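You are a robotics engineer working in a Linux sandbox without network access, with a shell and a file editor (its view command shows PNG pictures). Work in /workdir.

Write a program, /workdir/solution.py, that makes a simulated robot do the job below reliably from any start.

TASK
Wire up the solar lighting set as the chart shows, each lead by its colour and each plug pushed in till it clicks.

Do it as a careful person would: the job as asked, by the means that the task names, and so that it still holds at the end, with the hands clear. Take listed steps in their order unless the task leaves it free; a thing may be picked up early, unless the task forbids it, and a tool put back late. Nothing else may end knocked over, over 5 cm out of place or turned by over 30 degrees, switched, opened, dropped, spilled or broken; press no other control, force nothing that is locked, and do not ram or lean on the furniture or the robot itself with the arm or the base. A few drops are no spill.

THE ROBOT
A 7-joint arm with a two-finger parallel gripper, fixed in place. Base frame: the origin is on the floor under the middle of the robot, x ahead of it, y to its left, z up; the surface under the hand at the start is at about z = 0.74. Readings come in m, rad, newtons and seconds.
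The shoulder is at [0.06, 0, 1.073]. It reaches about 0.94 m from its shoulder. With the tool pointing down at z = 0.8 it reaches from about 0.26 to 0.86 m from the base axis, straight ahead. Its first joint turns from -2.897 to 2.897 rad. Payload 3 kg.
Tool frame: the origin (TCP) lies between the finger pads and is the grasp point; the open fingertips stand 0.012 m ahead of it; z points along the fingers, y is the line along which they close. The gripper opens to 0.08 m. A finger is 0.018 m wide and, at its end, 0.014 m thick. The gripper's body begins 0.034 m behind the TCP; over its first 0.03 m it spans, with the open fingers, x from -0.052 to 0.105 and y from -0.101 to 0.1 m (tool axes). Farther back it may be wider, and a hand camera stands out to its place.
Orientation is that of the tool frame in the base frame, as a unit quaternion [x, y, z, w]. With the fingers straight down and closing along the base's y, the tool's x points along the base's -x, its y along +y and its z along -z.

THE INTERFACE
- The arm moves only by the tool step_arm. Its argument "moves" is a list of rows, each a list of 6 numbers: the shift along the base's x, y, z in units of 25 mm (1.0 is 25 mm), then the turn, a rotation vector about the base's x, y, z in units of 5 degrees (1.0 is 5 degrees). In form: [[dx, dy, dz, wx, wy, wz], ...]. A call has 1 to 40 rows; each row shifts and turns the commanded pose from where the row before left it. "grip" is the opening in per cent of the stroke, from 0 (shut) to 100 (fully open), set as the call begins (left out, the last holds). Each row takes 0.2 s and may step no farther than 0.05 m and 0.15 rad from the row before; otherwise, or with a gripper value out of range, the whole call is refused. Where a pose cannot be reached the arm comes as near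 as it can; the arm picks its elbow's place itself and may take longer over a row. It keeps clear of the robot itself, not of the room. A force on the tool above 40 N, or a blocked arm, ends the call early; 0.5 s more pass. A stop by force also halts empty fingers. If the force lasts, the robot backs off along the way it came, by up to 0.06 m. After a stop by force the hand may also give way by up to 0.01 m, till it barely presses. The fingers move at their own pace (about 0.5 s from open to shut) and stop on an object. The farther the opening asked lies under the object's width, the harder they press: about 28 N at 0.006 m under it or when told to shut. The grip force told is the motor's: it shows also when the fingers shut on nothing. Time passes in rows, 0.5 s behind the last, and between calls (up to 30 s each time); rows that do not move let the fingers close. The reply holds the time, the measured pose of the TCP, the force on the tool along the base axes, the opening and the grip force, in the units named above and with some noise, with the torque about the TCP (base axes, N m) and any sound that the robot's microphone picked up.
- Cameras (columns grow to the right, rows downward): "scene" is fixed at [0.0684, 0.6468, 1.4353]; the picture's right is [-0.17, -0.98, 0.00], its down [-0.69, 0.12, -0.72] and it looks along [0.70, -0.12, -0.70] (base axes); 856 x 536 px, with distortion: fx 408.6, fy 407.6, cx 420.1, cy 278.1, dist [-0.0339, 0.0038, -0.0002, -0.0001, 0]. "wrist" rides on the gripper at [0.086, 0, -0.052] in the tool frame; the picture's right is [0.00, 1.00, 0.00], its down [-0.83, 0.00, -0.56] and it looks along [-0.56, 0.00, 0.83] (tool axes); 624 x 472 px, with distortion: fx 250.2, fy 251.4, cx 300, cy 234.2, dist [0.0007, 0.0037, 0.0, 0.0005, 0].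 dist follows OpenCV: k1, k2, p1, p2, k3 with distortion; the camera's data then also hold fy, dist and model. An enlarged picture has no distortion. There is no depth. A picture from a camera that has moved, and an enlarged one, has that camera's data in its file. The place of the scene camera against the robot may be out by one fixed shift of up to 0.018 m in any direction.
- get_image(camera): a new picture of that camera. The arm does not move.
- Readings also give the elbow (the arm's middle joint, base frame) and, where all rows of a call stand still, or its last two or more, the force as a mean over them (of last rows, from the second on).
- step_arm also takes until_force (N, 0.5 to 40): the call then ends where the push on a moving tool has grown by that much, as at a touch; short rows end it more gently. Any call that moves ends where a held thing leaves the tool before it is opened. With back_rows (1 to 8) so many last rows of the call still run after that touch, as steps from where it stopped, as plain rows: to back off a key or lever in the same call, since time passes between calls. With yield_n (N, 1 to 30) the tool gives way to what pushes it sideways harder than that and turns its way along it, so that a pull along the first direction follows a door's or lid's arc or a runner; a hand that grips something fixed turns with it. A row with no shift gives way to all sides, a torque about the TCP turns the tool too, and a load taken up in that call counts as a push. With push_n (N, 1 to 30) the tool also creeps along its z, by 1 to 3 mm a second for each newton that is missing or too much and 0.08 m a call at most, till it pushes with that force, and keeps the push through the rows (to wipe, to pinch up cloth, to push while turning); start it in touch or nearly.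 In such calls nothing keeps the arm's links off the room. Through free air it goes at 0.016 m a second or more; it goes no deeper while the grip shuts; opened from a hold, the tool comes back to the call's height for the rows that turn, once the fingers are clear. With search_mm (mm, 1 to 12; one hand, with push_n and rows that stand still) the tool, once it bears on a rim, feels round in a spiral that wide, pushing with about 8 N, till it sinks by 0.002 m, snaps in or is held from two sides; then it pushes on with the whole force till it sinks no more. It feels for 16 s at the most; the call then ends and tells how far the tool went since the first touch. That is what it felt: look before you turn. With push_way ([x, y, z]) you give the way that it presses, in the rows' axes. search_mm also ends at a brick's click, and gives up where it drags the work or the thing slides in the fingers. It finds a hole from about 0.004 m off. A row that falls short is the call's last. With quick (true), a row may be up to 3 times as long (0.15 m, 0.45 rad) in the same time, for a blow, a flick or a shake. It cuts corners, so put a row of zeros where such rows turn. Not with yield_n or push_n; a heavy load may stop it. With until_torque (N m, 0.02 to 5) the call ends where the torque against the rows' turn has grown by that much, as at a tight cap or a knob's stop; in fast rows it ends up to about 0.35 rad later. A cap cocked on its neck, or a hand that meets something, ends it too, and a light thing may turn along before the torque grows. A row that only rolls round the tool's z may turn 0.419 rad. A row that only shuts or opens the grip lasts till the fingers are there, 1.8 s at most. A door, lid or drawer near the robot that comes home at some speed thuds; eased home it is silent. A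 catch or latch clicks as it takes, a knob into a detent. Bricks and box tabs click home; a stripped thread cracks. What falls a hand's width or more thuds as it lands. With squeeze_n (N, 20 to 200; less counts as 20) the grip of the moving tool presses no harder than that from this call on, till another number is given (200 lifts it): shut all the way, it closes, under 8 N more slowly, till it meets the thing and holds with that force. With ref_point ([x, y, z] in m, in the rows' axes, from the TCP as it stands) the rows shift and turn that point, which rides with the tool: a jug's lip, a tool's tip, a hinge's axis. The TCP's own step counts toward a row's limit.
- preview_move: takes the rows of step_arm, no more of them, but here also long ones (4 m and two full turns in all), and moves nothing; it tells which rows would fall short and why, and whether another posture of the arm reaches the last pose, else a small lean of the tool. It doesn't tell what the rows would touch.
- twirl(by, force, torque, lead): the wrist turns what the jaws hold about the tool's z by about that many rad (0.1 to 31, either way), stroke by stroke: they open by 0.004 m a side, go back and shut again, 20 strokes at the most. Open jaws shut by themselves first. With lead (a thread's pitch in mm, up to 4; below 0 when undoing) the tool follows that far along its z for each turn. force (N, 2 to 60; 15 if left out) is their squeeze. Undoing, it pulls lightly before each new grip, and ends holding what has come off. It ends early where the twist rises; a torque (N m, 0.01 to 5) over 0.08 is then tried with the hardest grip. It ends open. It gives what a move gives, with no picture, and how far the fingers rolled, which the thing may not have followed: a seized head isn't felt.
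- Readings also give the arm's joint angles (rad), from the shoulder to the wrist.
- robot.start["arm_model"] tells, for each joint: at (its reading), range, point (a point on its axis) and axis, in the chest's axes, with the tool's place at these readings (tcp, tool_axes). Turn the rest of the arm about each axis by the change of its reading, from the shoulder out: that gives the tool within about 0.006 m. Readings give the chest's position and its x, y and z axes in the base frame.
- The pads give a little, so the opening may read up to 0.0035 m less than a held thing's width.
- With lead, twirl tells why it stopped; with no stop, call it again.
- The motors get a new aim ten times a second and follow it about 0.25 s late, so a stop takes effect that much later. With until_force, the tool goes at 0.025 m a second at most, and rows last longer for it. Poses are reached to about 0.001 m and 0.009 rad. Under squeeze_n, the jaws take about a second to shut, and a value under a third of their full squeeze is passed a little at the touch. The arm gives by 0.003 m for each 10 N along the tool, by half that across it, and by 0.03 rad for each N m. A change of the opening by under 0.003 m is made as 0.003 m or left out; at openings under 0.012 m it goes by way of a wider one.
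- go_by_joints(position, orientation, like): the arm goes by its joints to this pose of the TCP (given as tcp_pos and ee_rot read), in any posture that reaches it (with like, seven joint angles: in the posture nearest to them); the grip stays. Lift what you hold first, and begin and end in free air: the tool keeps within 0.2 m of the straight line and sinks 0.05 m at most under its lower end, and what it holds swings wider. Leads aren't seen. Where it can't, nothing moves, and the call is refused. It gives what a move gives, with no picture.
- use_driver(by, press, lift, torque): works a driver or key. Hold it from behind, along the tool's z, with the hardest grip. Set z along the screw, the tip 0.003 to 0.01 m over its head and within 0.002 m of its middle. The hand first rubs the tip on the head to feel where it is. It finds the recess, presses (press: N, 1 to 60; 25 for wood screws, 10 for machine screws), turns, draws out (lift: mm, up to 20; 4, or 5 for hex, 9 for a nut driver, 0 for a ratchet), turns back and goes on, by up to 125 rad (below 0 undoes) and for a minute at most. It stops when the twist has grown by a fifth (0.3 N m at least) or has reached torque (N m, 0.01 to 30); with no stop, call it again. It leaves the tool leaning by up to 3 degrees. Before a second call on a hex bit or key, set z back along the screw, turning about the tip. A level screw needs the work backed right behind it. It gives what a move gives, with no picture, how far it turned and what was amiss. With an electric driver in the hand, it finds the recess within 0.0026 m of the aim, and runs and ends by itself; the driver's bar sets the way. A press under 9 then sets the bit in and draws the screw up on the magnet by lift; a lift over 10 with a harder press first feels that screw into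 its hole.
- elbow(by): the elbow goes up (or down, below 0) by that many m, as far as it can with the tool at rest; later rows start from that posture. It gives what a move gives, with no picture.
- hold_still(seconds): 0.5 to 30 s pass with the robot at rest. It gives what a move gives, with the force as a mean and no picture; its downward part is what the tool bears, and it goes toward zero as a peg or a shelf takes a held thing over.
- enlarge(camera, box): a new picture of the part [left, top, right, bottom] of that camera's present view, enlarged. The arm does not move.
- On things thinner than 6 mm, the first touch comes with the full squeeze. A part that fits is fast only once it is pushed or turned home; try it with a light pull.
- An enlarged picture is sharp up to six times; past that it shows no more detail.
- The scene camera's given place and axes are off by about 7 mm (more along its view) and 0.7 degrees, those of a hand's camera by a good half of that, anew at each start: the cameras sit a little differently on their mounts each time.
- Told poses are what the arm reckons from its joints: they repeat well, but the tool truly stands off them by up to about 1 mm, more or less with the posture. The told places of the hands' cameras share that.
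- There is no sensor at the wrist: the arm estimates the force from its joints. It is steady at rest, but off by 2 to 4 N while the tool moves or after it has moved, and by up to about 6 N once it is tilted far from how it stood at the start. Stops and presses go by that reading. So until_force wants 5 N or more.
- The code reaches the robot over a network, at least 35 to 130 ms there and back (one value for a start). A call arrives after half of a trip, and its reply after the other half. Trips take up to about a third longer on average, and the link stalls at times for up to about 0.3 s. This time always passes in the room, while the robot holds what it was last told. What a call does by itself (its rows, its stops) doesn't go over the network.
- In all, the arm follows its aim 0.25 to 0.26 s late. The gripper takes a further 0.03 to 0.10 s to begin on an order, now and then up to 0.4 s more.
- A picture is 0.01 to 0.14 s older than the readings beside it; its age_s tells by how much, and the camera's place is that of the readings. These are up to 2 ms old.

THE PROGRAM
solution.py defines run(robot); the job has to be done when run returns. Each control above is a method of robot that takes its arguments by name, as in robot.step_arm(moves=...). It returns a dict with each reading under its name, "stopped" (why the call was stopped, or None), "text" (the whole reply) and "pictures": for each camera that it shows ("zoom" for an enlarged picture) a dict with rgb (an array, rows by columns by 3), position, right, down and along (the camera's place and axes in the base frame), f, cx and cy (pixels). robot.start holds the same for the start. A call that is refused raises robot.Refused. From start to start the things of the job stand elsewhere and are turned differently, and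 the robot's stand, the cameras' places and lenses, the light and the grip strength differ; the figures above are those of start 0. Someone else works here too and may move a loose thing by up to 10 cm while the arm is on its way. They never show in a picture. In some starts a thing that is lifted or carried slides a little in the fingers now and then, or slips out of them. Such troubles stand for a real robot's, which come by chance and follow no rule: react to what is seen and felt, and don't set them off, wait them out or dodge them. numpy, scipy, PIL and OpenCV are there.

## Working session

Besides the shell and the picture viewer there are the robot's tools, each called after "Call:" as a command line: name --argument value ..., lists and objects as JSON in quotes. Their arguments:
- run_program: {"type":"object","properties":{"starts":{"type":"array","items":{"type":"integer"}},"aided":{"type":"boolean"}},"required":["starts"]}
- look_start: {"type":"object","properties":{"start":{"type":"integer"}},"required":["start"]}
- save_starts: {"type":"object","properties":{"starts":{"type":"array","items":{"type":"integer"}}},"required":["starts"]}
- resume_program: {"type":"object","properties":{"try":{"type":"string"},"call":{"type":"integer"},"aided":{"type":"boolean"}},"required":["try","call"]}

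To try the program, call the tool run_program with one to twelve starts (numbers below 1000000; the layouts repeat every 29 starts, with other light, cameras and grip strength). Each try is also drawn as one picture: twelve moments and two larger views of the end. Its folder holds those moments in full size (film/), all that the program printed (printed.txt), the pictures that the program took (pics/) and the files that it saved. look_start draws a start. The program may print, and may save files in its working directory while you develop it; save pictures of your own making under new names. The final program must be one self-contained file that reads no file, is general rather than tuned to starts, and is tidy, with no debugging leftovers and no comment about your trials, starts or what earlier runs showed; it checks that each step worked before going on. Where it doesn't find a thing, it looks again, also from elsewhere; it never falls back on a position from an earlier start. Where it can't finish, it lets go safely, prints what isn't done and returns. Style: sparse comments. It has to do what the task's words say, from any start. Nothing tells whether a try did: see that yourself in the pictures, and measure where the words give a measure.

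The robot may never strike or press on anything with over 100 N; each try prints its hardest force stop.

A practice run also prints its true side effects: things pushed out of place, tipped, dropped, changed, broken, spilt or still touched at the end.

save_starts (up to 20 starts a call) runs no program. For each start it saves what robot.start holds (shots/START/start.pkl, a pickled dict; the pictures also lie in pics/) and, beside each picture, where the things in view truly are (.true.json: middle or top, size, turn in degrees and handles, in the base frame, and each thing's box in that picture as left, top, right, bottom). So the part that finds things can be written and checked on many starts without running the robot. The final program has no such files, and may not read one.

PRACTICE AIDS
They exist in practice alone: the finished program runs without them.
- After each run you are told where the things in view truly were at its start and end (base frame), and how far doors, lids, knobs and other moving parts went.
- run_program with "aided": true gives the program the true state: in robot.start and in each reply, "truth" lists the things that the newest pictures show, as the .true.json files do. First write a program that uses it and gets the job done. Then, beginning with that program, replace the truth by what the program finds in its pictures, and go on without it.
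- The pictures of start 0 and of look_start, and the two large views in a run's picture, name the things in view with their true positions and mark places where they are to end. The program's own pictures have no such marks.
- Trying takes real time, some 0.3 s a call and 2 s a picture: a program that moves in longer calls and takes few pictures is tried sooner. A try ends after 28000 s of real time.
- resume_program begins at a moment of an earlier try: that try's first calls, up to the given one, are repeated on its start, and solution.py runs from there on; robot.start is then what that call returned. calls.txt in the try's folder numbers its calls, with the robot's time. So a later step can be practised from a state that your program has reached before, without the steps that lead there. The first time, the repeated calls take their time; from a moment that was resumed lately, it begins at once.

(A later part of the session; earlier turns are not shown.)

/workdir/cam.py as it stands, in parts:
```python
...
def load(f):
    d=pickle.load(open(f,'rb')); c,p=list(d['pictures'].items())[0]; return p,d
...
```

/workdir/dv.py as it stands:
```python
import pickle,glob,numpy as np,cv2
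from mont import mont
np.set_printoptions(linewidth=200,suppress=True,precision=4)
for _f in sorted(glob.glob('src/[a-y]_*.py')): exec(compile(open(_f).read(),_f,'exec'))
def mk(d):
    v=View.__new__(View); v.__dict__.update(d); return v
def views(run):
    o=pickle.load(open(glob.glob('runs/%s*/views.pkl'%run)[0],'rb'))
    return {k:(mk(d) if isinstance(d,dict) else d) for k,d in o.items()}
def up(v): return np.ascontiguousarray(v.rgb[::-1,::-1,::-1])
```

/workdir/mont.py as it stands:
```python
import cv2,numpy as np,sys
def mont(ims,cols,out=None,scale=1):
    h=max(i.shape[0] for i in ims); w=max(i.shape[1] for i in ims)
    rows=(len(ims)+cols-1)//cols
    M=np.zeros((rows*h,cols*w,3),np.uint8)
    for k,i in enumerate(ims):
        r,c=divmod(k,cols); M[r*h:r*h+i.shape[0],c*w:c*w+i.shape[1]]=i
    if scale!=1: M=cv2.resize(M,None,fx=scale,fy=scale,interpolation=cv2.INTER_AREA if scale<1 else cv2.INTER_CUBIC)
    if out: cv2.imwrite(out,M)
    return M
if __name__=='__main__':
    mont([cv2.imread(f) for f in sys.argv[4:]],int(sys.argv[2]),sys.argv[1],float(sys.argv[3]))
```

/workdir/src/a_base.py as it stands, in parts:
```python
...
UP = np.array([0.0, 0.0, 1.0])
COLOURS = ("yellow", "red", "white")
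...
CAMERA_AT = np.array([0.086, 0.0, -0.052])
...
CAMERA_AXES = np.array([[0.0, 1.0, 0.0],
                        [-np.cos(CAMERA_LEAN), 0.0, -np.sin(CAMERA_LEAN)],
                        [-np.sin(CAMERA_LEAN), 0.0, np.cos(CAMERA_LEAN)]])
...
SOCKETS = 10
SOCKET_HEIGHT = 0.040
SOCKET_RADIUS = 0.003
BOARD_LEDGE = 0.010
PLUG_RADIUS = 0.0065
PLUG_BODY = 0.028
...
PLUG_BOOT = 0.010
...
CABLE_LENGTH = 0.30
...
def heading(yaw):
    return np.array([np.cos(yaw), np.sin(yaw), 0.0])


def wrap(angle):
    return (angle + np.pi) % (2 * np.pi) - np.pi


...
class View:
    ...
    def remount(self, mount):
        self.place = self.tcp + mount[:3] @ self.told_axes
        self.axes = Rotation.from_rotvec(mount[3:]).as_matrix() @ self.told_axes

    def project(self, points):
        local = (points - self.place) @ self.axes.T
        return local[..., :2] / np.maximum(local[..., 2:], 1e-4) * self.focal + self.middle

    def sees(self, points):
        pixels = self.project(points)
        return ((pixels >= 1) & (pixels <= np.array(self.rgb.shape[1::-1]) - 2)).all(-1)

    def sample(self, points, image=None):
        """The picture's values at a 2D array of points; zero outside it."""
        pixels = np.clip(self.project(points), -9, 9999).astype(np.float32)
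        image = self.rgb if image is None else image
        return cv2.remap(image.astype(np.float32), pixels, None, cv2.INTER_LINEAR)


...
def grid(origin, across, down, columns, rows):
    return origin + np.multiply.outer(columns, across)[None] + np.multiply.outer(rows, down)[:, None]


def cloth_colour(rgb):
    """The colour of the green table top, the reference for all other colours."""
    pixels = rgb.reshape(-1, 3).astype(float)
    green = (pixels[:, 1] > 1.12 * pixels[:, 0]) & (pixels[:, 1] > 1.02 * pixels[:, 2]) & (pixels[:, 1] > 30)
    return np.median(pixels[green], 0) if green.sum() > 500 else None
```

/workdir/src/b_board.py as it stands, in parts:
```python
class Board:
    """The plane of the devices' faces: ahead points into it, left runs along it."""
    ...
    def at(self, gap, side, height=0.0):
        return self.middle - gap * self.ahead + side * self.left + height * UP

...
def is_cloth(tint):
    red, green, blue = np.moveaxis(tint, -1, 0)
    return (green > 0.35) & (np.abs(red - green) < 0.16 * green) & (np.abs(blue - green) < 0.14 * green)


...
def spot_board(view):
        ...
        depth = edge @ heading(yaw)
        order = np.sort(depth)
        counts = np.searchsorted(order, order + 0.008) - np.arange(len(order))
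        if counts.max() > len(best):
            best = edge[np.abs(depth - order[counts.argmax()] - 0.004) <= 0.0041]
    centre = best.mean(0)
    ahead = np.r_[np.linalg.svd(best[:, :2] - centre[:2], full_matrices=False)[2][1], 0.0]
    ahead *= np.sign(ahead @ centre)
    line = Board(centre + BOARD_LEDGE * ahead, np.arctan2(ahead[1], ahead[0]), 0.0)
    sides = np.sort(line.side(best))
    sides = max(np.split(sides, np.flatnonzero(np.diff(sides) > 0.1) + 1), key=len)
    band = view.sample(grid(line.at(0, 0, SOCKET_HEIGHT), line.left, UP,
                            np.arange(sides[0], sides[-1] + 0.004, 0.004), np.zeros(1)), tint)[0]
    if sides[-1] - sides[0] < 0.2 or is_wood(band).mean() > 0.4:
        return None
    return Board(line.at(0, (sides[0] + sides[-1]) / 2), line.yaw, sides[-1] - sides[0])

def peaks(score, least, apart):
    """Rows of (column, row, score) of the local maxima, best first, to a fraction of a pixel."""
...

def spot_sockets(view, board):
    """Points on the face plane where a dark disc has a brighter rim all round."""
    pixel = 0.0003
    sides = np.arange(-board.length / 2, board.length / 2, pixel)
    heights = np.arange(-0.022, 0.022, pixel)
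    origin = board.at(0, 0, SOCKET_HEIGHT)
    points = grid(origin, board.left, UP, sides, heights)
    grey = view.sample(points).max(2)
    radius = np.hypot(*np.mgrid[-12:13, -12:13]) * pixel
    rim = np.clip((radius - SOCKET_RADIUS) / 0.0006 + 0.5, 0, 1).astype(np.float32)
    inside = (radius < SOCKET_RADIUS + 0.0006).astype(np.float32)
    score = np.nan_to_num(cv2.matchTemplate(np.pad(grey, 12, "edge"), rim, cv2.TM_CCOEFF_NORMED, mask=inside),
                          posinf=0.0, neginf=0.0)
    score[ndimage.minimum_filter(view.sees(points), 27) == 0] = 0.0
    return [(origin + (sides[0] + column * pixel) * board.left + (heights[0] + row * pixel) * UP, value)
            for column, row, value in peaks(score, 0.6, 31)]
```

View /workdir/tmp/a.png

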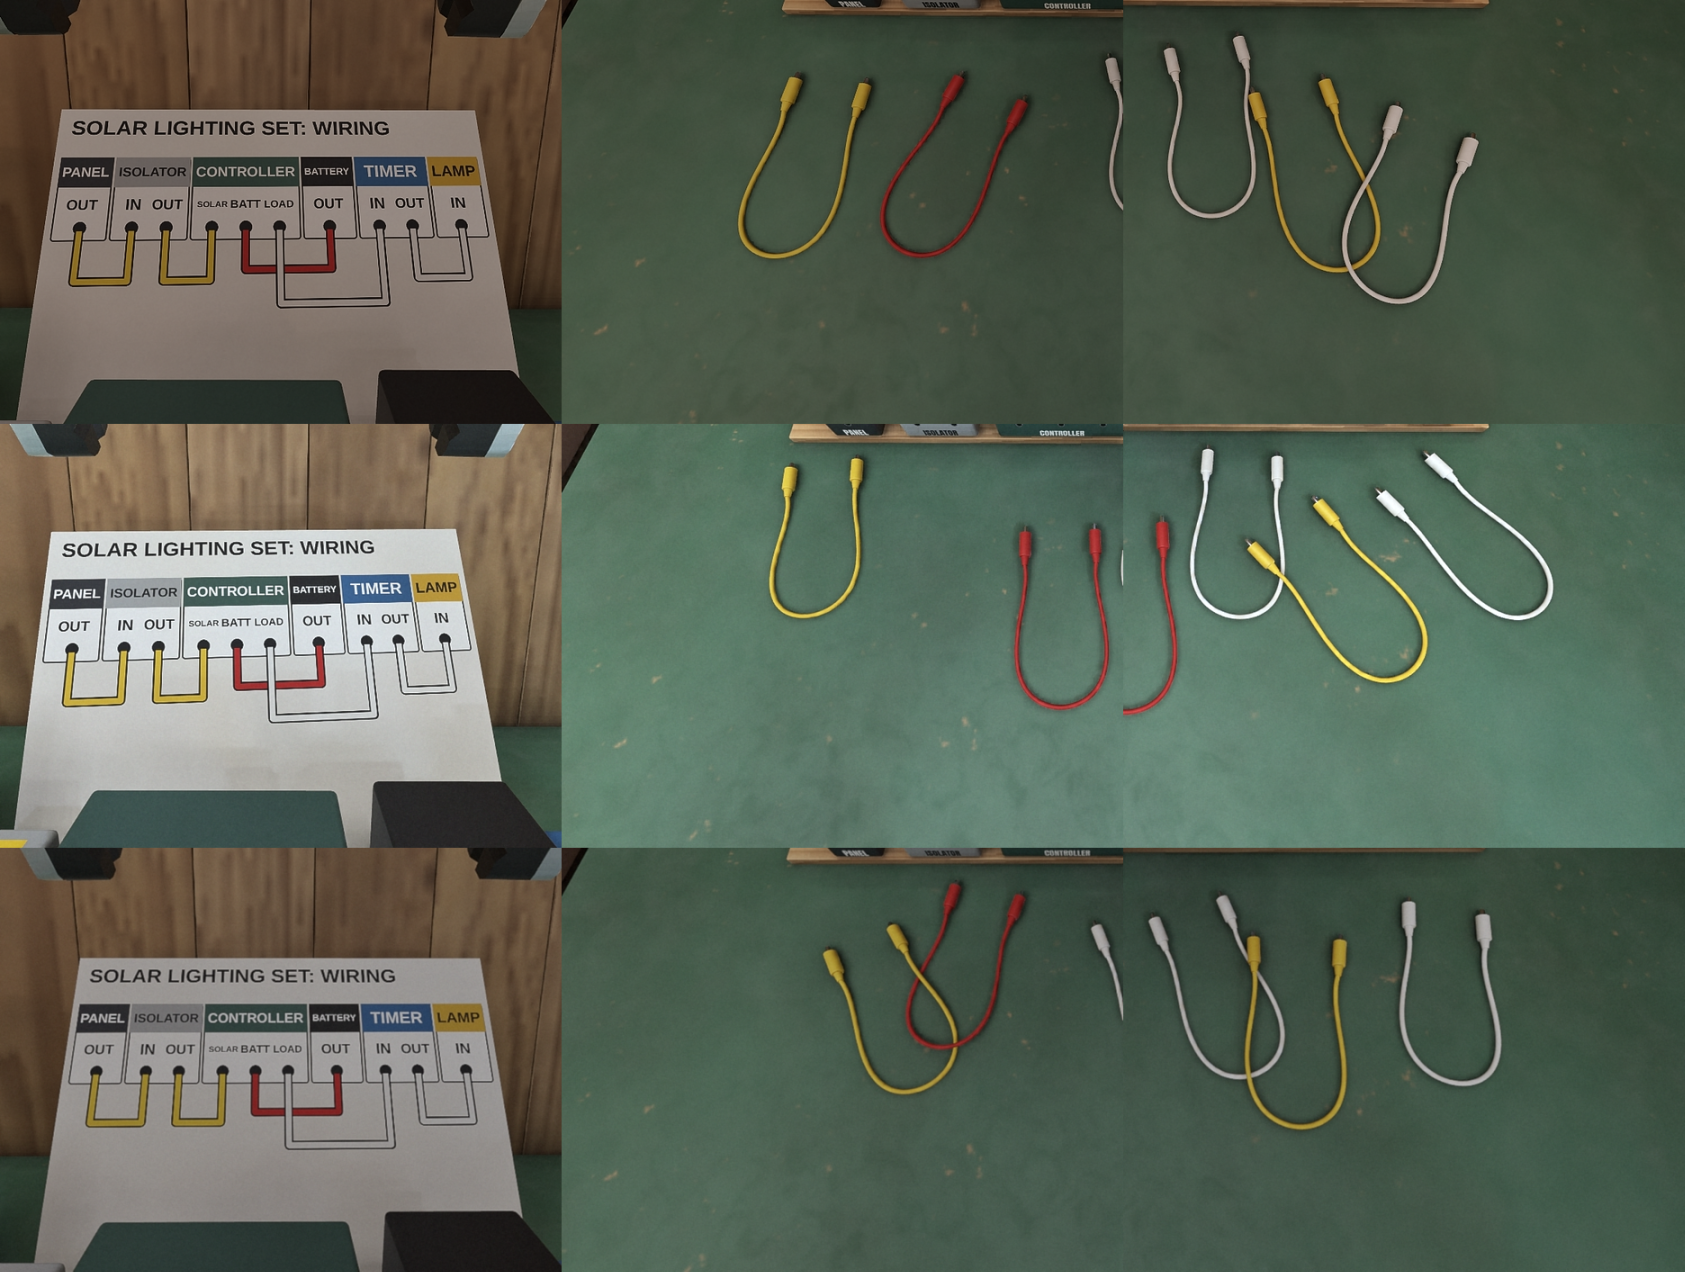

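```bash
cd /workdir && python3 - <<'E'
s=open('src/b_board.py').read()
i=s.index('def spot_sockets')
s=s[:i]+'''def correlate(grey, template, mask):
    margin = len(template) // 2
    score = cv2.matchTemplate(np.pad(grey, margin, "edge").astype(np.float32), template.astype(np.float32),
                              cv2.TM_CCOEFF_NORMED, mask=mask.astype(np.float32))
    return np.nan_to_num(score, posinf=0.0, neginf=0.0)


def spot_sockets(view, board):
    """Points on the face plane where a dark disc with a brighter rim stands on a plain face."""
    pixel, margin = 0.0003, 24
    sides = np.arange(-board.length / 2, board.length / 2, pixel)
    heights = np.arange(-0.026, 0.026, pixel)
    origin = board.at(0, 0, SOCKET_HEIGHT)
    points = grid(origin, board.left, UP, sides, heights)
    grey = view.sample(points).max(2)
    radius = np.hypot(*np.mgrid[-margin:margin + 1, -margin:margin + 1]) * pixel
    score = np.max([correlate(grey, np.clip((radius - size) / 0.0006 + 0.5, 0, 1), radius < size + 0.0006)
                    for size in SOCKET_RADIUS * np.array([0.9, 1.0, 1.1])], axis=0)
    score[ndimage.minimum_filter(view.sees(points), 2 * margin + 3, mode="constant") == 0] = 0.0
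    found = []
    for column, row, _ in peaks(score, 0.7, 31):
        patch = grey[int(row) - margin:int(row) + margin + 1, int(column) - margin:int(column) + margin + 1]
        contrast = np.percentile(patch[radius < 0.0043], 85) - np.median(patch[radius < 0.002])
        if patch[(radius > 0.0052) & (radius < 0.0072)].std() < 0.16 * contrast:
            found.append(origin + (sides[0] + column * pixel) * board.left + (heights[0] + row * pixel) * UP)
    return found


def fit_sockets(sightings, board, mount):
    """Fits the row of sockets and the camera's mount to (view, point) sightings; None if too few."""
    sightings = sorted(sightings, key=lambda sighting: -board.side(sighting[1]))
    sides = np.array([board.side(point) for _, point in sightings])
    groups = np.split(np.arange(len(sides)), np.flatnonzero(np.diff(sides) < -0.018) + 1)
    groups = [group for group in groups if len(group) >= 2]
    if len(groups) != SOCKETS:
        return None
    marks = [(number, sightings[i][0], sightings[i][0].project(sightings[i][1]))
             for number, group in enumerate(groups) for i in group]
    views = {view for _, view, _ in marks}

    def unpack(values):
        plane = Board(board.at(values[6], 0), board.yaw + values[7], board.length)
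        plane.sockets = np.array([plane.at(gap, side, SOCKET_HEIGHT + values[8] + height)
                                  for gap, side, height in values[9:].reshape(-1, 3)])
        for view in views:
            view.remount(values[:6])
        return plane

    def misses(values):
        sockets = unpack(values).sockets
        return np.array([(view.project(sockets[number]) - pixel) / view.focal
                         * np.linalg.norm(sockets[number] - view.place) for number, view, pixel in marks])

    first = np.r_[mount, 0, 0, 0, np.ravel([(0, sides[group].mean(), 0) for group in groups])]
    spread = np.r_[[0.01] * 3, [0.02] * 3, 0.05, 0.1, 0.001, [0.0003, 1.0, 0.0003] * SOCKETS]
    values = least_squares(lambda values: np.r_[misses(values).ravel() / 0.0002, (values - first) / spread],
                           first, loss="soft_l1", x_scale=0.001).x
    good = np.linalg.norm(misses(values), axis=1) < 0.0008
    counts = np.bincount([number for number, _, _ in marks], good)
    return (unpack(values), values[:6]) if counts.min() >= 2 and good.mean() > 0.8 else None
'''
s=s.replace("centre + BOARD_LEDGE * ahead","centre + BOARD_LEDGE * ahead")
open('src/b_board.py','w').write(s)
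a=open('src/a_base.py').read()
a=a.replace("SOCKET_RADIUS = 0.003\n","SOCKET_RADIUS = 0.0032\n").replace("BOARD_LEDGE = 0.010","BOARD_LEDGE = 0.003")
open('src/a_base.py','w').write(a)
E
cat > src/c_chart.py <<'E'


def spot_dots(grey):
    """The chart's row of terminal dots, from left to right."""
    down, across = np.mgrid[-13:14, -13:14]
    radius = np.hypot(down, across)
    score = np.max([correlate(grey, np.clip(radius - size + 0.5, 0, 1),
                              (radius < size + 4) & ((down < 0) | (np.abs(across) > 0.85 * size) & (down < size)))
                    for size in (5.0, 6.0, 7.0, 8.0)], axis=0)
    dots = peaks(score, 0.75, 15)[:40]
    best = np.zeros((0, 3))
    for first, second in itertools.combinations(dots[:, :2], 2):
        run, rise = second - first
        if abs(run) > 100 and abs(rise) < 0.2 * abs(run):
            row = dots[np.abs(dots[:, 1] - first[1] - (dots[:, 0] - first[0]) * rise / run) < 2.5]
            best = row if row[:, 2].sum() > best[:, 2].sum() else best
    return best[np.argsort(best[:, 0]), :2] if len(best) == SOCKETS else None


def pairings(items):
    if not items:
        yield []
    for other in items[1:]:
        for rest in pairings([item for item in items[1:] if item != other]):
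            yield [(items[0], other)] + rest


def read_chart(view):
    """The wires as (colour, socket, socket), with the sockets counted from the left; None if unclear."""
    rgb = view.rgb[::-1, ::-1].astype(np.float32)
    tone = rgb / np.maximum(cv2.blur(cv2.dilate(cv2.blur(rgb, (3, 3)), np.ones((25, 25))), (15, 15)), 1)
    dots = spot_dots(tone[..., 0])
    if dots is None:
        return None
    width = np.linalg.norm(dots[-1] - dots[0]) / 95
    along = (dots[-1] - dots[0]) / np.linalg.norm(dots[-1] - dots[0])

    def tones(points, channel=0):
        return ndimage.map_coordinates(tone[..., channel], np.moveaxis(points, -1, 0)[::-1], order=1, mode="nearest")

    def outlined(points, direction):
        reach = np.multiply.outer(np.linspace(0.6, 1.5, 7) * width, [-direction[1], direction[0]])[:, None]
        darkest = np.maximum(tones(points + reach).min(0), tones(points - reach).min(0))
        return np.clip((tones(points) - darkest) / 0.2, 0, 1)

    steps = np.arange(2 * width, 40 * width)[:, None]
    corners, colours = [], []
    for dot in dots:
        legs = []
        for angle in np.arctan2(along[1], along[0]) + np.pi / 2 + np.arange(-0.3, 0.3, 0.01):
            points = dot + steps * heading(angle)[:2]
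            gain = np.cumsum(outlined(points, heading(angle)) * tones(points) - 0.4)
            legs.append((gain.max(), points[:gain.argmax() + 1], heading(angle)[:2]))
        _, points, direction = max(legs, key=lambda leg: leg[0])
        corners.append(points[-1] + width * direction)
        red, green, blue = (np.median(tones(points, channel)) for channel in range(3))
        colours.append("red" if green < 0.55 * red else "yellow" if blue < 0.65 * red else "white")

    joined = {}
    for first, second in itertools.combinations(range(SOCKETS), 2):
        run = corners[second] - corners[first]
        length = np.linalg.norm(run)
        line = corners[first] + np.linspace(1.5 * width, length - 1.5 * width, 60)[:, None] * run / length
        level = abs(run[1] * along[0] - run[0] * along[1]) < 3 * width
        fill = max(outlined(line + np.linspace([0, left], [0, right], 60), along).mean()
                   for left, right in itertools.product(np.linspace(-width, width, 7), repeat=2))
        joined[first, second] = fill if level and colours[first] == colours[second] else 0.0
    wires = max(pairings(list(range(SOCKETS))), key=lambda pairs: sum(joined[pair] for pair in pairs))
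    if min(joined[pair] for pair in wires) < 0.55:
        return None
    return [(colours[first], first, second) for first, second in wires]
E
cat > t1.py <<'E'
from dv import *
import json,time
for run,st in (('010_start0',0),('010_start16',16),('010_start26',26)):
    V=views(run); b=Board(*V['board']); b=Board(b.at(.007,0),b.yaw,b.length)
    S=[]
    t=time.time()
    for k in range(10):
        v=V['cal%d'%k]
        s=spot_sockets(v,b)
        print(k,[(round(b.side(p)*1e3),round((p[2]-.78)*1e3)) for p in s],end='; ')
        S+=[(v,p) for p in s]
    print(time.time()-t); t=time.time()
    B,m=fit_sockets(S,b,np.r_[CAMERA_AXES @ CAMERA_AT, np.zeros(3)])
    print(time.time()-t,B.middle,np.degrees(B.yaw),m*1e3,CAMERA_AXES @ CAMERA_AT); print(np.c_[B.gap(B.sockets),B.side(B.sockets),B.sockets[:,2]].T*1e3)
    t=time.time(); print(read_chart(V['chart']),time.time()-t)
    pickle.dump((B.__dict__,m),open('tmp/fit%d.pkl'%st,'wb'))
E
python3 t1.py
```

```text
0 [(209, -3), (298, -3)]; 1 [(204, -7), (291, -7)]; 2 [(168, -9), (215, -9), (86, -9)]; 3 [(168, -1), (214, -1), (87, -1)]; 4 [(44, -2), (-9, -2)]; 5 [(-15, -6), (37, -6), (90, -6)]; 6 [(-203, -6), (-111, -7)]; 7 [(-201, 0), (-110, 0)]; 8 [(-317, -1), (-193, -1), (-240, -1)]; 9 [(-318, -3), (-243, -3), (-198, -4)]; 3.390316963195801
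0.20817947387695312 [ 0.7393 -0.044   0.74  ] 0.0725910638393245 [ -3.1879 -39.1379 -86.3383  -5.5456   6.9038   3.5542] [ 0.     -0.0417 -0.0914]
[[  -0.3645    0.0943    0.0816   -0.0689    0.1586    0.3167   -0.0286   -0.2272   -0.0852    0.0654]
 [ 289.4101  206.6336  162.9615   84.6482   34.1302  -15.8312 -115.567  -203.7643 -247.8131 -320.8306]
 [ 780.3277  780.633   780.4774  780.3971  780.533   780.6424  780.5558  780.4324  780.5569  780.6728]]
[('yellow', 0, 1), ('yellow', 2, 3), ('red', 4, 6), ('white', 5, 7), ('white', 8, 9)] 0.5374341011047363
0 [(299, 2), (217, 2)]; 1 [(214, 0), (297, 0)]; 2 [(45, -2), (173, -2), (216, -2), (95, -2)]; 3 [(213, 2), (169, 2), (92, 2)]; 4 [(-6, 2), (43, 2)]; 5 [(-8, -1), (42, 0), (91, 0)]; 6 [(-106, -1), (-237, -1), (-193, -1)]; 7 [(-196, 2), (-109, 2)]; 8 [(-238, 1), (-194, 1), (-311, 1)]; 9 [(-314, -1), (-241, -1), (-197, -1)]; 3.1496315002441406
0.18198800086975098 [ 0.7396 -0.2015  0.74  ] 0.07300838756359736 [ -2.1567 -44.5993 -96.7221  -1.8883   0.1504  -0.6935] [ 0.     -0.0417 -0.0914]
[[  -0.0501    0.3748    0.0689    0.0859   -0.3084   -0.2085   -0.1271   -0.0785    0.0327    0.3009]
 [ 295.8672  213.1665  169.432    91.5256   41.2045   -9.114  -108.7112 -196.9675 -241.1156 -314.3561]
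 [ 780.0636  780.316   780.0372  779.9875  779.5069  779.7017  780.0604  779.9551  779.9103  779.8814]]
[('yellow', 0, 1), ('yellow', 2, 3), ('red', 4, 6), ('white', 5, 7), ('white', 8, 9)] 0.5327048301696777
0 [(207, 0), (290, 0)]; 1 [(291, 0), (208, 0)]; 2 [(208, 1), (85, 2), (164, 1)]; 3 [(164, -1), (85, -1), (209, -1)]; 4 [(35, -1), (-15, 0), (86, -1)]; 5 [(36, 0), (-14, 0), (87, 0)]; 6 [(-203, 2), (-114, 2)]; 7 [(-114, -1), (-203, -1)]; 8 [(-202, -1), (-320, 0), (-247, -1)]; 9 [(-201, 0), (-246, 0), (-320, 0)]; 3.2579782009124756
0.15212345123291016 [0.6633 0.4532 0.74  ] 44.93499340589314 [  4.1164 -43.3282 -88.8602   9.3676   6.6488  -2.8911] [ 0.     -0.0417 -0.0914]
[[  -0.       -0.0546    0.0513    0.0198    0.018     0.006    -0.0934    0.04      0.0182   -0.0091]
 [ 293.2188  210.0916  165.9822   87.9481   37.9508  -11.9829 -112.1789 -200.0047 -243.8933 -316.8912]
 [ 779.977   779.89    779.9702  779.9972  780.0067  780.004   779.9683  780.08    780.0303  780.0093]]
[('yellow', 0, 1), ('yellow', 2, 3), ('red', 4, 6), ('white', 5, 7), ('white', 8, 9)] 0.49317336082458496
```

```bash
cd /workdir && cat > src/d_leads.py <<'E'


def ramp(values, low, high):
    return np.clip((values - low) / (high - low), 0.0, 1.0)


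def tint_of(view, cloth):
    """The picture's colours over the cloth's, with uneven light evened out."""
    tint = (view.rgb / cloth).astype(np.float32)
    weight = is_cloth(cv2.blur(tint, (3, 3))).astype(np.float32)
    light = (cv2.blur(tint[..., 1] * weight, (91, 91)) + 0.01) / (cv2.blur(weight, (91, 91)) + 0.01)
    return tint / light[..., None]


def colour_shares(tint):
    """How well each pixel matches each lead colour, from 0 to 1."""
    red, green, blue = np.moveaxis(tint, -1, 0)
    warmth, blueness = red / np.maximum(green, 0.05), blue / np.maximum(green, 0.05)
    return {
        "yellow": ramp(blueness, 0.82, 0.66) * ramp(warmth, 1.1, 1.25) * ramp(warmth, 2.3, 2.0) * ramp(red, 0.8, 1.2),
        "red": ramp(warmth, 1.6, 2.3) * ramp(blueness, 0.65, 0.85) * ramp(red, 0.5, 0.8),
        "white": ramp(blueness, 0.92, 1.02) * ramp(warmth, 1.08, 1.18) * ramp(warmth, 1.9, 1.6) * ramp(green, 0.9, 1.35),
    }
E
cat > t3.py <<'E'
from dv import *
ims=[]
for run in ('010_start0','010_start16','010_start26'):
    V=views(run); cloth=cloth_colour(V['survey0'].rgb)
    for n in ('tile1','tile0','cal5'):
        v=V[n]; s=colour_shares(tint_of(v,cloth))
        im=s['yellow'][...,None]*[0,255,255]+s['red'][...,None]*[0,0,255]+s['white'][...,None]*[255,200,200]
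        ims.append(im.clip(0,255).astype(np.uint8)[::-1,::-1])
mont(ims,3,'tmp/a.png',.8)
E
python3 t3.py
```

```text
(no output)
```

View /workdir/tmp/a.png

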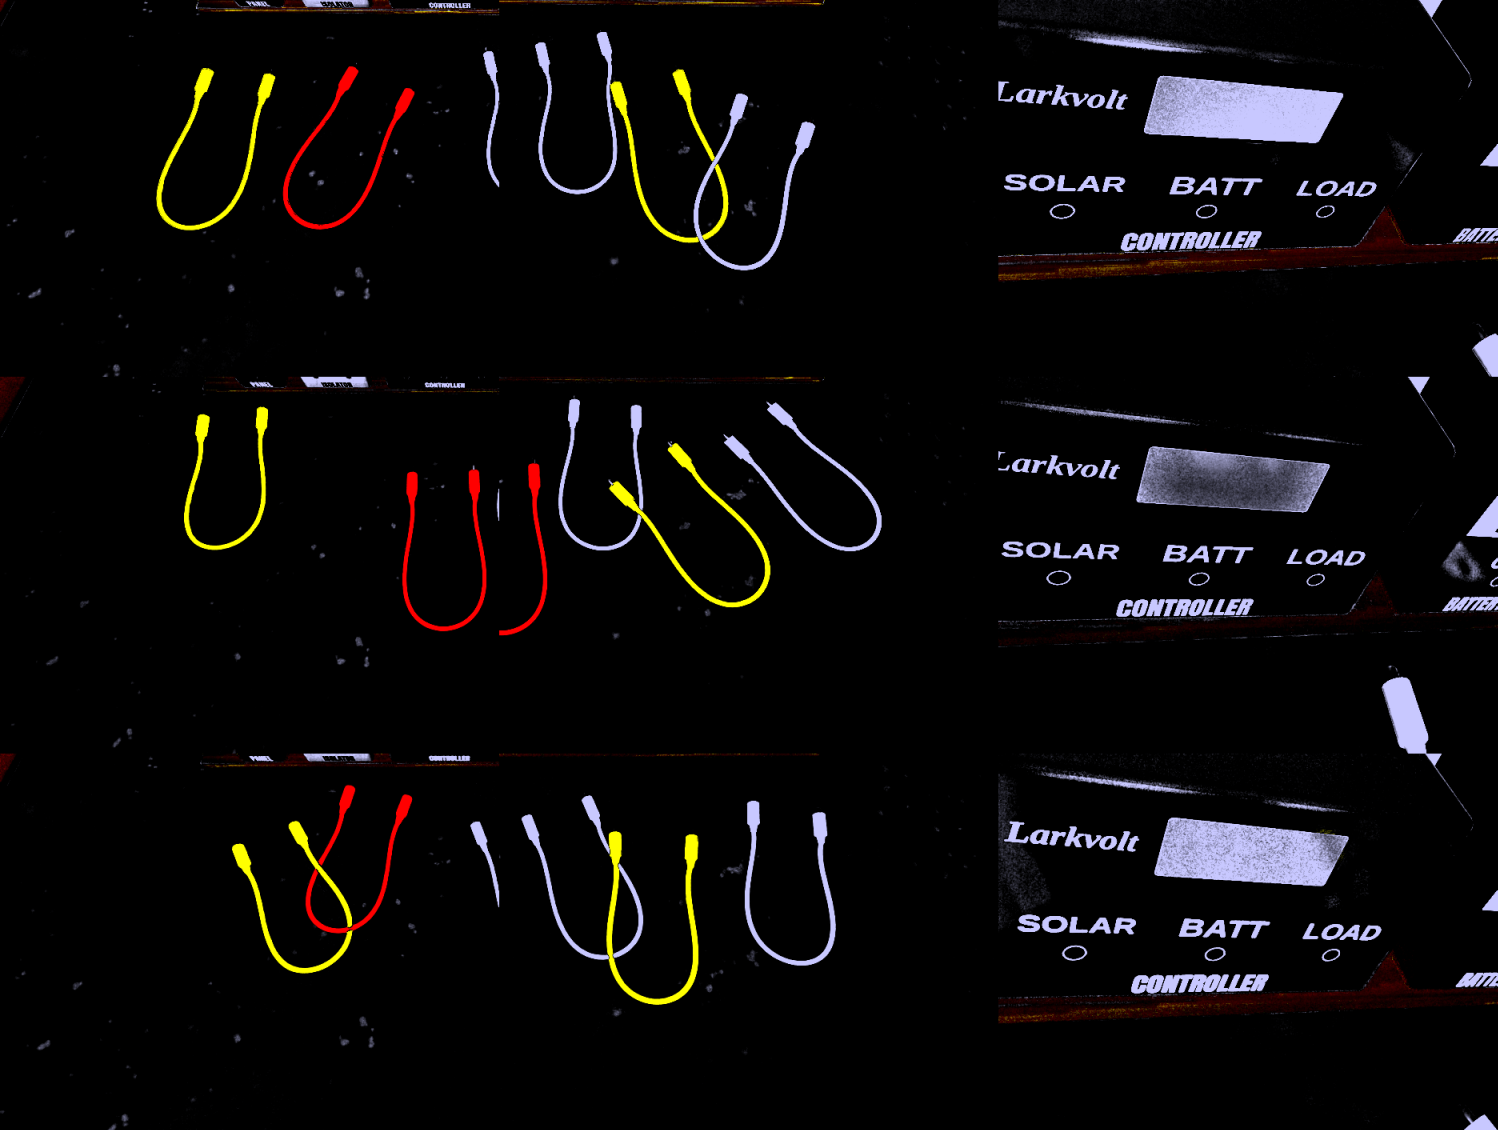

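```bash
cd /workdir && ls runs/010_start0 runs/010_start0/pics | head -30; df -h . | tail -1
python3 - <<'E'
s=open('src/d_leads.py').read()
s=s.replace('ramp(blueness, 0.92, 1.02) * ramp(warmth, 1.08, 1.18) * ramp(warmth, 1.9, 1.6) * ramp(green, 0.9, 1.35)','ramp(blueness, 0.96, 1.06) * ramp(warmth, 1.08, 1.18) * ramp(warmth, 1.9, 1.6) * ramp(green, 1.0, 1.4)')
s+='''

class Plug:
    """front is the middle of the body's front face; socket is set while the plug is seated."""

    def __init__(self, colour, front, yaw, pitch=0.0, socket=None):
        self.colour, self.front, self.yaw, self.pitch, self.socket = colour, front, yaw, pitch, socket
        self.axis = np.cos(pitch) * heading(yaw) + np.sin(pitch) * UP
        self.left = heading(yaw + np.pi / 2)
        self.mate, self.cable = None, None

    def at(self, back, side=0.0):
        return self.front - np.multiply.outer(back, self.axis) + np.multiply.outer(side, self.left)

    def patch(self, backs, sides):
        return self.at(*np.meshgrid(backs, sides)).reshape(-1, 3)


class Plan:
    """The table before the board as seen from above, with a layer for each lead colour."""
    PIXEL = 0.001

    def __init__(self, views, board, cloth):
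        self.eye = views[0].place
        self.origin = board.at(-0.04, -0.66, PLUG_RADIUS)
        self.frame = np.array([-board.ahead, board.left])
        points = grid(self.origin, board.left, -board.ahead, np.arange(1320) * self.PIXEL, np.arange(640) * self.PIXEL)
        self.layers = {colour: np.zeros(points.shape[:2], np.float32) for colour in COLOURS}
        for view in views:
            for colour, share in colour_shares(tint_of(view, cloth)).items():
                self.layers[colour] = np.maximum(self.layers[colour], view.sample(points, share))
        self.filled = np.minimum(sum(self.layers.values()), 1.0)
        self.before_board = board.gap(points) > 0.008

    def flatten(self, points):
        """Where points above or below the plan's level appear on it."""
        rays = points - self.eye
        return self.eye + rays * (self.origin[2] - self.eye[2]) / rays[..., 2:]

    def read(self, layer, points):
        cells = (points - self.origin) @ self.frame.T / self.PIXEL
        return ndimage.map_coordinates(layer, np.moveaxis(cells, -1, 0), order=1)

    def holds(self, plug):
        body = plug.patch(np.arange(0.014, 0.036, 0.002), [-0.002, 0.0, 0.002])
        return self.read(self.layers[plug.colour], self.flatten(body)).mean() > 0.6

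    def plugs(self, colour, count):
        """The likeliest loose plugs: a wide body with a boot behind it and nothing ahead of it."""
        own = self.layers[colour]
        seen = 0.6 * own + 0.4 * self.filled
        wide = cv2.distanceTransform(((seen > 0.3) & self.before_board).astype(np.uint8), cv2.DIST_L2, 3) > 4
        cells = np.argwhere(wide & (cv2.blur(own, (15, 15)) > 0.3))
        middles = self.origin + cells[cells.sum(1) % 2 == 0] @ self.frame * self.PIXEL
        if not len(middles):
            return []
        yaws = np.arange(-np.pi, np.pi, 0.09)
        scores = []
        for yaw in yaws:
            model = Plug(colour, PLUG_BODY / 2 * heading(yaw), yaw)
            parts = ((1.0, seen, model.patch(np.linspace(0.001, 0.026, 8), [-0.0052, -0.002, 0.002, 0.0052])),
                     (0.3, seen, model.patch(np.linspace(0.031, 0.042, 4), [-0.0015, 0.0015])),
                     (-0.3, own, model.patch([-0.004, -0.006], [-0.004, 0.0, 0.004])),
                     (-0.2, own, model.patch([0.033, 0.037], [-0.0065, 0.0065])),
                     (-0.3, own, model.patch(np.linspace(0.002, 0.026, 4), [-0.0095, 0.0095])))
            scores.append(sum(weight * self.read(layer, middles[:, None] + part).mean(1)
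                              for weight, layer, part in parts))
        scores = np.array(scores)
        found = []
        while len(found) < count and scores.max() > 0.85:
            turn, cell = np.unravel_index(scores.argmax(), scores.shape)
            found.append(Plug(colour, middles[cell] + PLUG_BODY / 2 * heading(yaws[turn]), yaws[turn]))
            offsets = middles - middles[cell]
            scores[:, (np.abs(offsets @ found[-1].axis) < 0.026) & (np.abs(offsets @ found[-1].left) < 0.009)] = 0
        return found

    def tail(self, plug):
        end, before = self.flatten(plug.at(np.array([PLUG_BODY + PLUG_BOOT, PLUG_BODY])))
        return end, np.arctan2(*(end - before)[1::-1])

    def trace(self, plug, others):
        """Follows the cable from a plug by a beam search; gives (cost, path) for each other plug."""
        step, turns = 0.003, np.linspace(-0.24, 0.24, 9)
        miss = 1.0 - cv2.GaussianBlur(0.3 * self.layers[plug.colour] + 0.7 * self.filled, (0, 0), 1.2)
        place, yaw = self.tail(plug)
        paths = (place + np.multiply.outer(np.linspace(-0.003, 0.003, 5), plug.left))[:, None]
        yaws, costs = np.full(5, yaw), np.zeros(5)
        goals = [self.tail(other) for other in others]
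        best = [(np.inf, None)] * len(others)
        for count in range(1, int(1.2 * CABLE_LENGTH / step)):
            yaws = (yaws[:, None] + turns).ravel()
            parents = np.arange(len(yaws)) // len(turns)
            places = paths[parents, -1] + step * np.c_[np.cos(yaws), np.sin(yaws), np.zeros(len(yaws))]
            costs = (costs[:, None] + 6.0 * turns ** 2).ravel() + self.read(miss - 1.0, places) + 0.8
            order = np.argsort(costs)
            cells = np.round(np.c_[places[order, :2] / 0.002, yaws[order] / 0.15]) @ [1e7, 1e3, 1]
            keep = order[np.sort(np.unique(cells, return_index=True)[1])[:200]]
            yaws, costs = yaws[keep], costs[keep]
            paths = np.concatenate([paths[parents[keep]], places[keep, None]], axis=1)
            for number, (goal, goal_yaw) in enumerate(goals):
                total = (costs + np.linalg.norm(paths[:, -1] - goal, axis=1) / 0.002
                         + 6.0 * wrap(yaws - goal_yaw + np.pi) ** 2 + ((count * step - CABLE_LENGTH) / 0.02) ** 2)
                if total.min() < best[number][0]:
                    best[number] = total.min(), paths[total.argmin()]
        return best

    def link(self, plugs, known):
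        """Pairs the plugs of one colour by their cables; known lists pairs of sockets already wired."""
        links = {}
        for first, plug in enumerate(plugs[:-1]):
            for second, link in enumerate(self.trace(plug, plugs[first + 1:]), first + 1):
                links[first, second] = link
        return links
'''
open('src/d_leads.py','w').write(s)
E
cat > t3.py <<'E'
from dv import *
import time
ims=[]
for run,st in (('010_start0',0),('010_start16',16),('010_start26',26)):
    V=views(run); cloth=cloth_colour(V['survey0'].rgb)
    d,m=pickle.load(open('tmp/fit%d.pkl'%st,'rb')); B=Board.__new__(Board); B.__dict__.update(d)
    vs=[V['tile0'],V['tile1']]
    for v in vs: v.remount(m)
    t=time.time(); P=Plan(vs,B,cloth); print('plan',time.time()-t)
    s=P.layers
    im=(s['yellow'][...,None]*[0,255,255]+s['red'][...,None]*[0,0,255]+s['white'][...,None]*[255,200,200]).clip(0,255).astype(np.uint8)//2
    px=lambda p:np.round(((p-P.origin)@P.frame.T/P.PIXEL)[...,::-1]).astype(np.int32)
    for c in COLOURS:
        t=time.time(); pl=P.plugs(c,6); t1=time.time()-t
        for p in pl:
            cv2.arrowedLine(im,tuple(px(p.at(.028))),tuple(px(p.front)),(0,255,0),1)
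        print(c,[(np.round(p.at(.0155)[:2],3).tolist(),round(np.degrees(p.yaw)-90)) for p in pl])
        t=time.time(); L=P.link(pl,[]); print(t1,time.time()-t,{k:(round(float(v[0]),1),len(v[1])*3-3) for k,v in L.items()})
        for k,v in L.items():
            if v[0]<15: cv2.polylines(im,[px(v[1])],False,(255,255,255),1)
    ims.append(im[:420,::-1])
mont(ims,1,'tmp/a.png',1)
E
python3 t3.py
```

```text
runs/010_start0:
calls.txt
film
film.png
pics
printed.txt
solution.py
views.pkl

runs/010_start0/pics:
000_scene.json
000_scene.png
000_wrist.json
000_wrist.png
002_wrist.json
002_wrist.png
004_wrist.json
004_wrist.png
005_zoom.json
005_zoom.png
006_zoom.json
006_zoom.png
009_zoom.json
009_zoom.png
011_zoom.json
011_zoom.png
014_zoom.json
014_zoom.png
016_zoom.json
016_zoom.png
/dev/vda        252G  1.7G   80G   3% /
plan 0.5025088787078857
yellow [([0.609, -0.157], -79), ([0.625, -0.235], -79), ([0.626, 0.215], -95), ([0.634, 0.295], -90)]
0.14125275611877441 0.30851054191589355 {(0, 1): (-7.0, 348), (0, 2): (219.6, 333), (0, 3): (258.5, 330), (1, 2): (182.0, 333), (1, 3): (220.9, 330), (2, 3): (-8.4, 345)}
red [([0.609, 0.041], -110), ([0.638, 0.114], -110)]
0.10588669776916504 0.0995936393737793 {(0, 1): (-8.7, 345)}
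white [([0.662, -0.066], -79), ([0.678, -0.144], -79), ([0.562, -0.369], -120), ([0.596, -0.299], -120)]
0.11630058288574219 0.3101625442504883 {(0, 1): (-2.2, 351), (0, 2): (98.6, 279), (0, 3): (60.8, 306), (1, 2): (137.9, 306), (1, 3): (100.7, 312), (2, 3): (-4.4, 351)}
plan 0.5395476818084717
yellow [([0.581, -0.307], -48), ([0.631, -0.382], -59), ([0.695, 0.091], -79), ([0.682, 0.17], -79)]
0.3133406639099121 0.3387293815612793 {(0, 1): (-9.8, 345), (0, 2): (231.4, 357), (0, 3): (270.1, 357), (1, 2): (199.4, 357), (1, 3): (236.7, 357), (2, 3): (-8.6, 351)}
red [([0.601, -0.203], -90), ([0.599, -0.123], -90)]
0.06758236885070801 0.10410547256469727 {(0, 1): (-6.6, 348)}
white [([0.692, -0.253], -95), ([0.684, -0.333], -95), ([0.64, -0.455], -53), ([0.687, -0.52], -59)]
0.13356232643127441 0.3442234992980957 {(0, 1): (-1.6, 351), (0, 2): (64.3, 306), (0, 3): (97.8, 321), (1, 2): (107.2, 333), (1, 3): (137.5, 336), (2, 3): (-9.9, 342)}
plan 0.370776891708374
yellow [([0.707, 0.223], -59), ([0.645, 0.29], -48), ([0.427, 0.545], -12), ([0.359, 0.569], -12)]
0.16832232475280762 0.30245208740234375 {(0, 1): (-10.5, 348), (0, 2): (145.9, 306), (0, 3): (171.9, 273), (1, 2): (187.8, 324), (1, 3): (218.3, 309), (2, 3): (-7.8, 354)}
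red [([0.548, 0.477], -59), ([0.504, 0.542], -53)]
0.08110833168029785 0.10010552406311035 {(0, 1): (-7.8, 348)}
white [([0.661, 0.343], -28), ([0.59, 0.378], -28), ([0.799, 0.195], -59), ([0.843, 0.128], -59)]
0.1282503604888916 0.32145023345947266 {(0, 1): (-3.1, 348), (0, 2): (122.0, 309), (0, 3): (159.0, 303), (1, 2): (76.8, 291), (1, 3): (113.2, 282), (2, 3): (-7.3, 351)}
```

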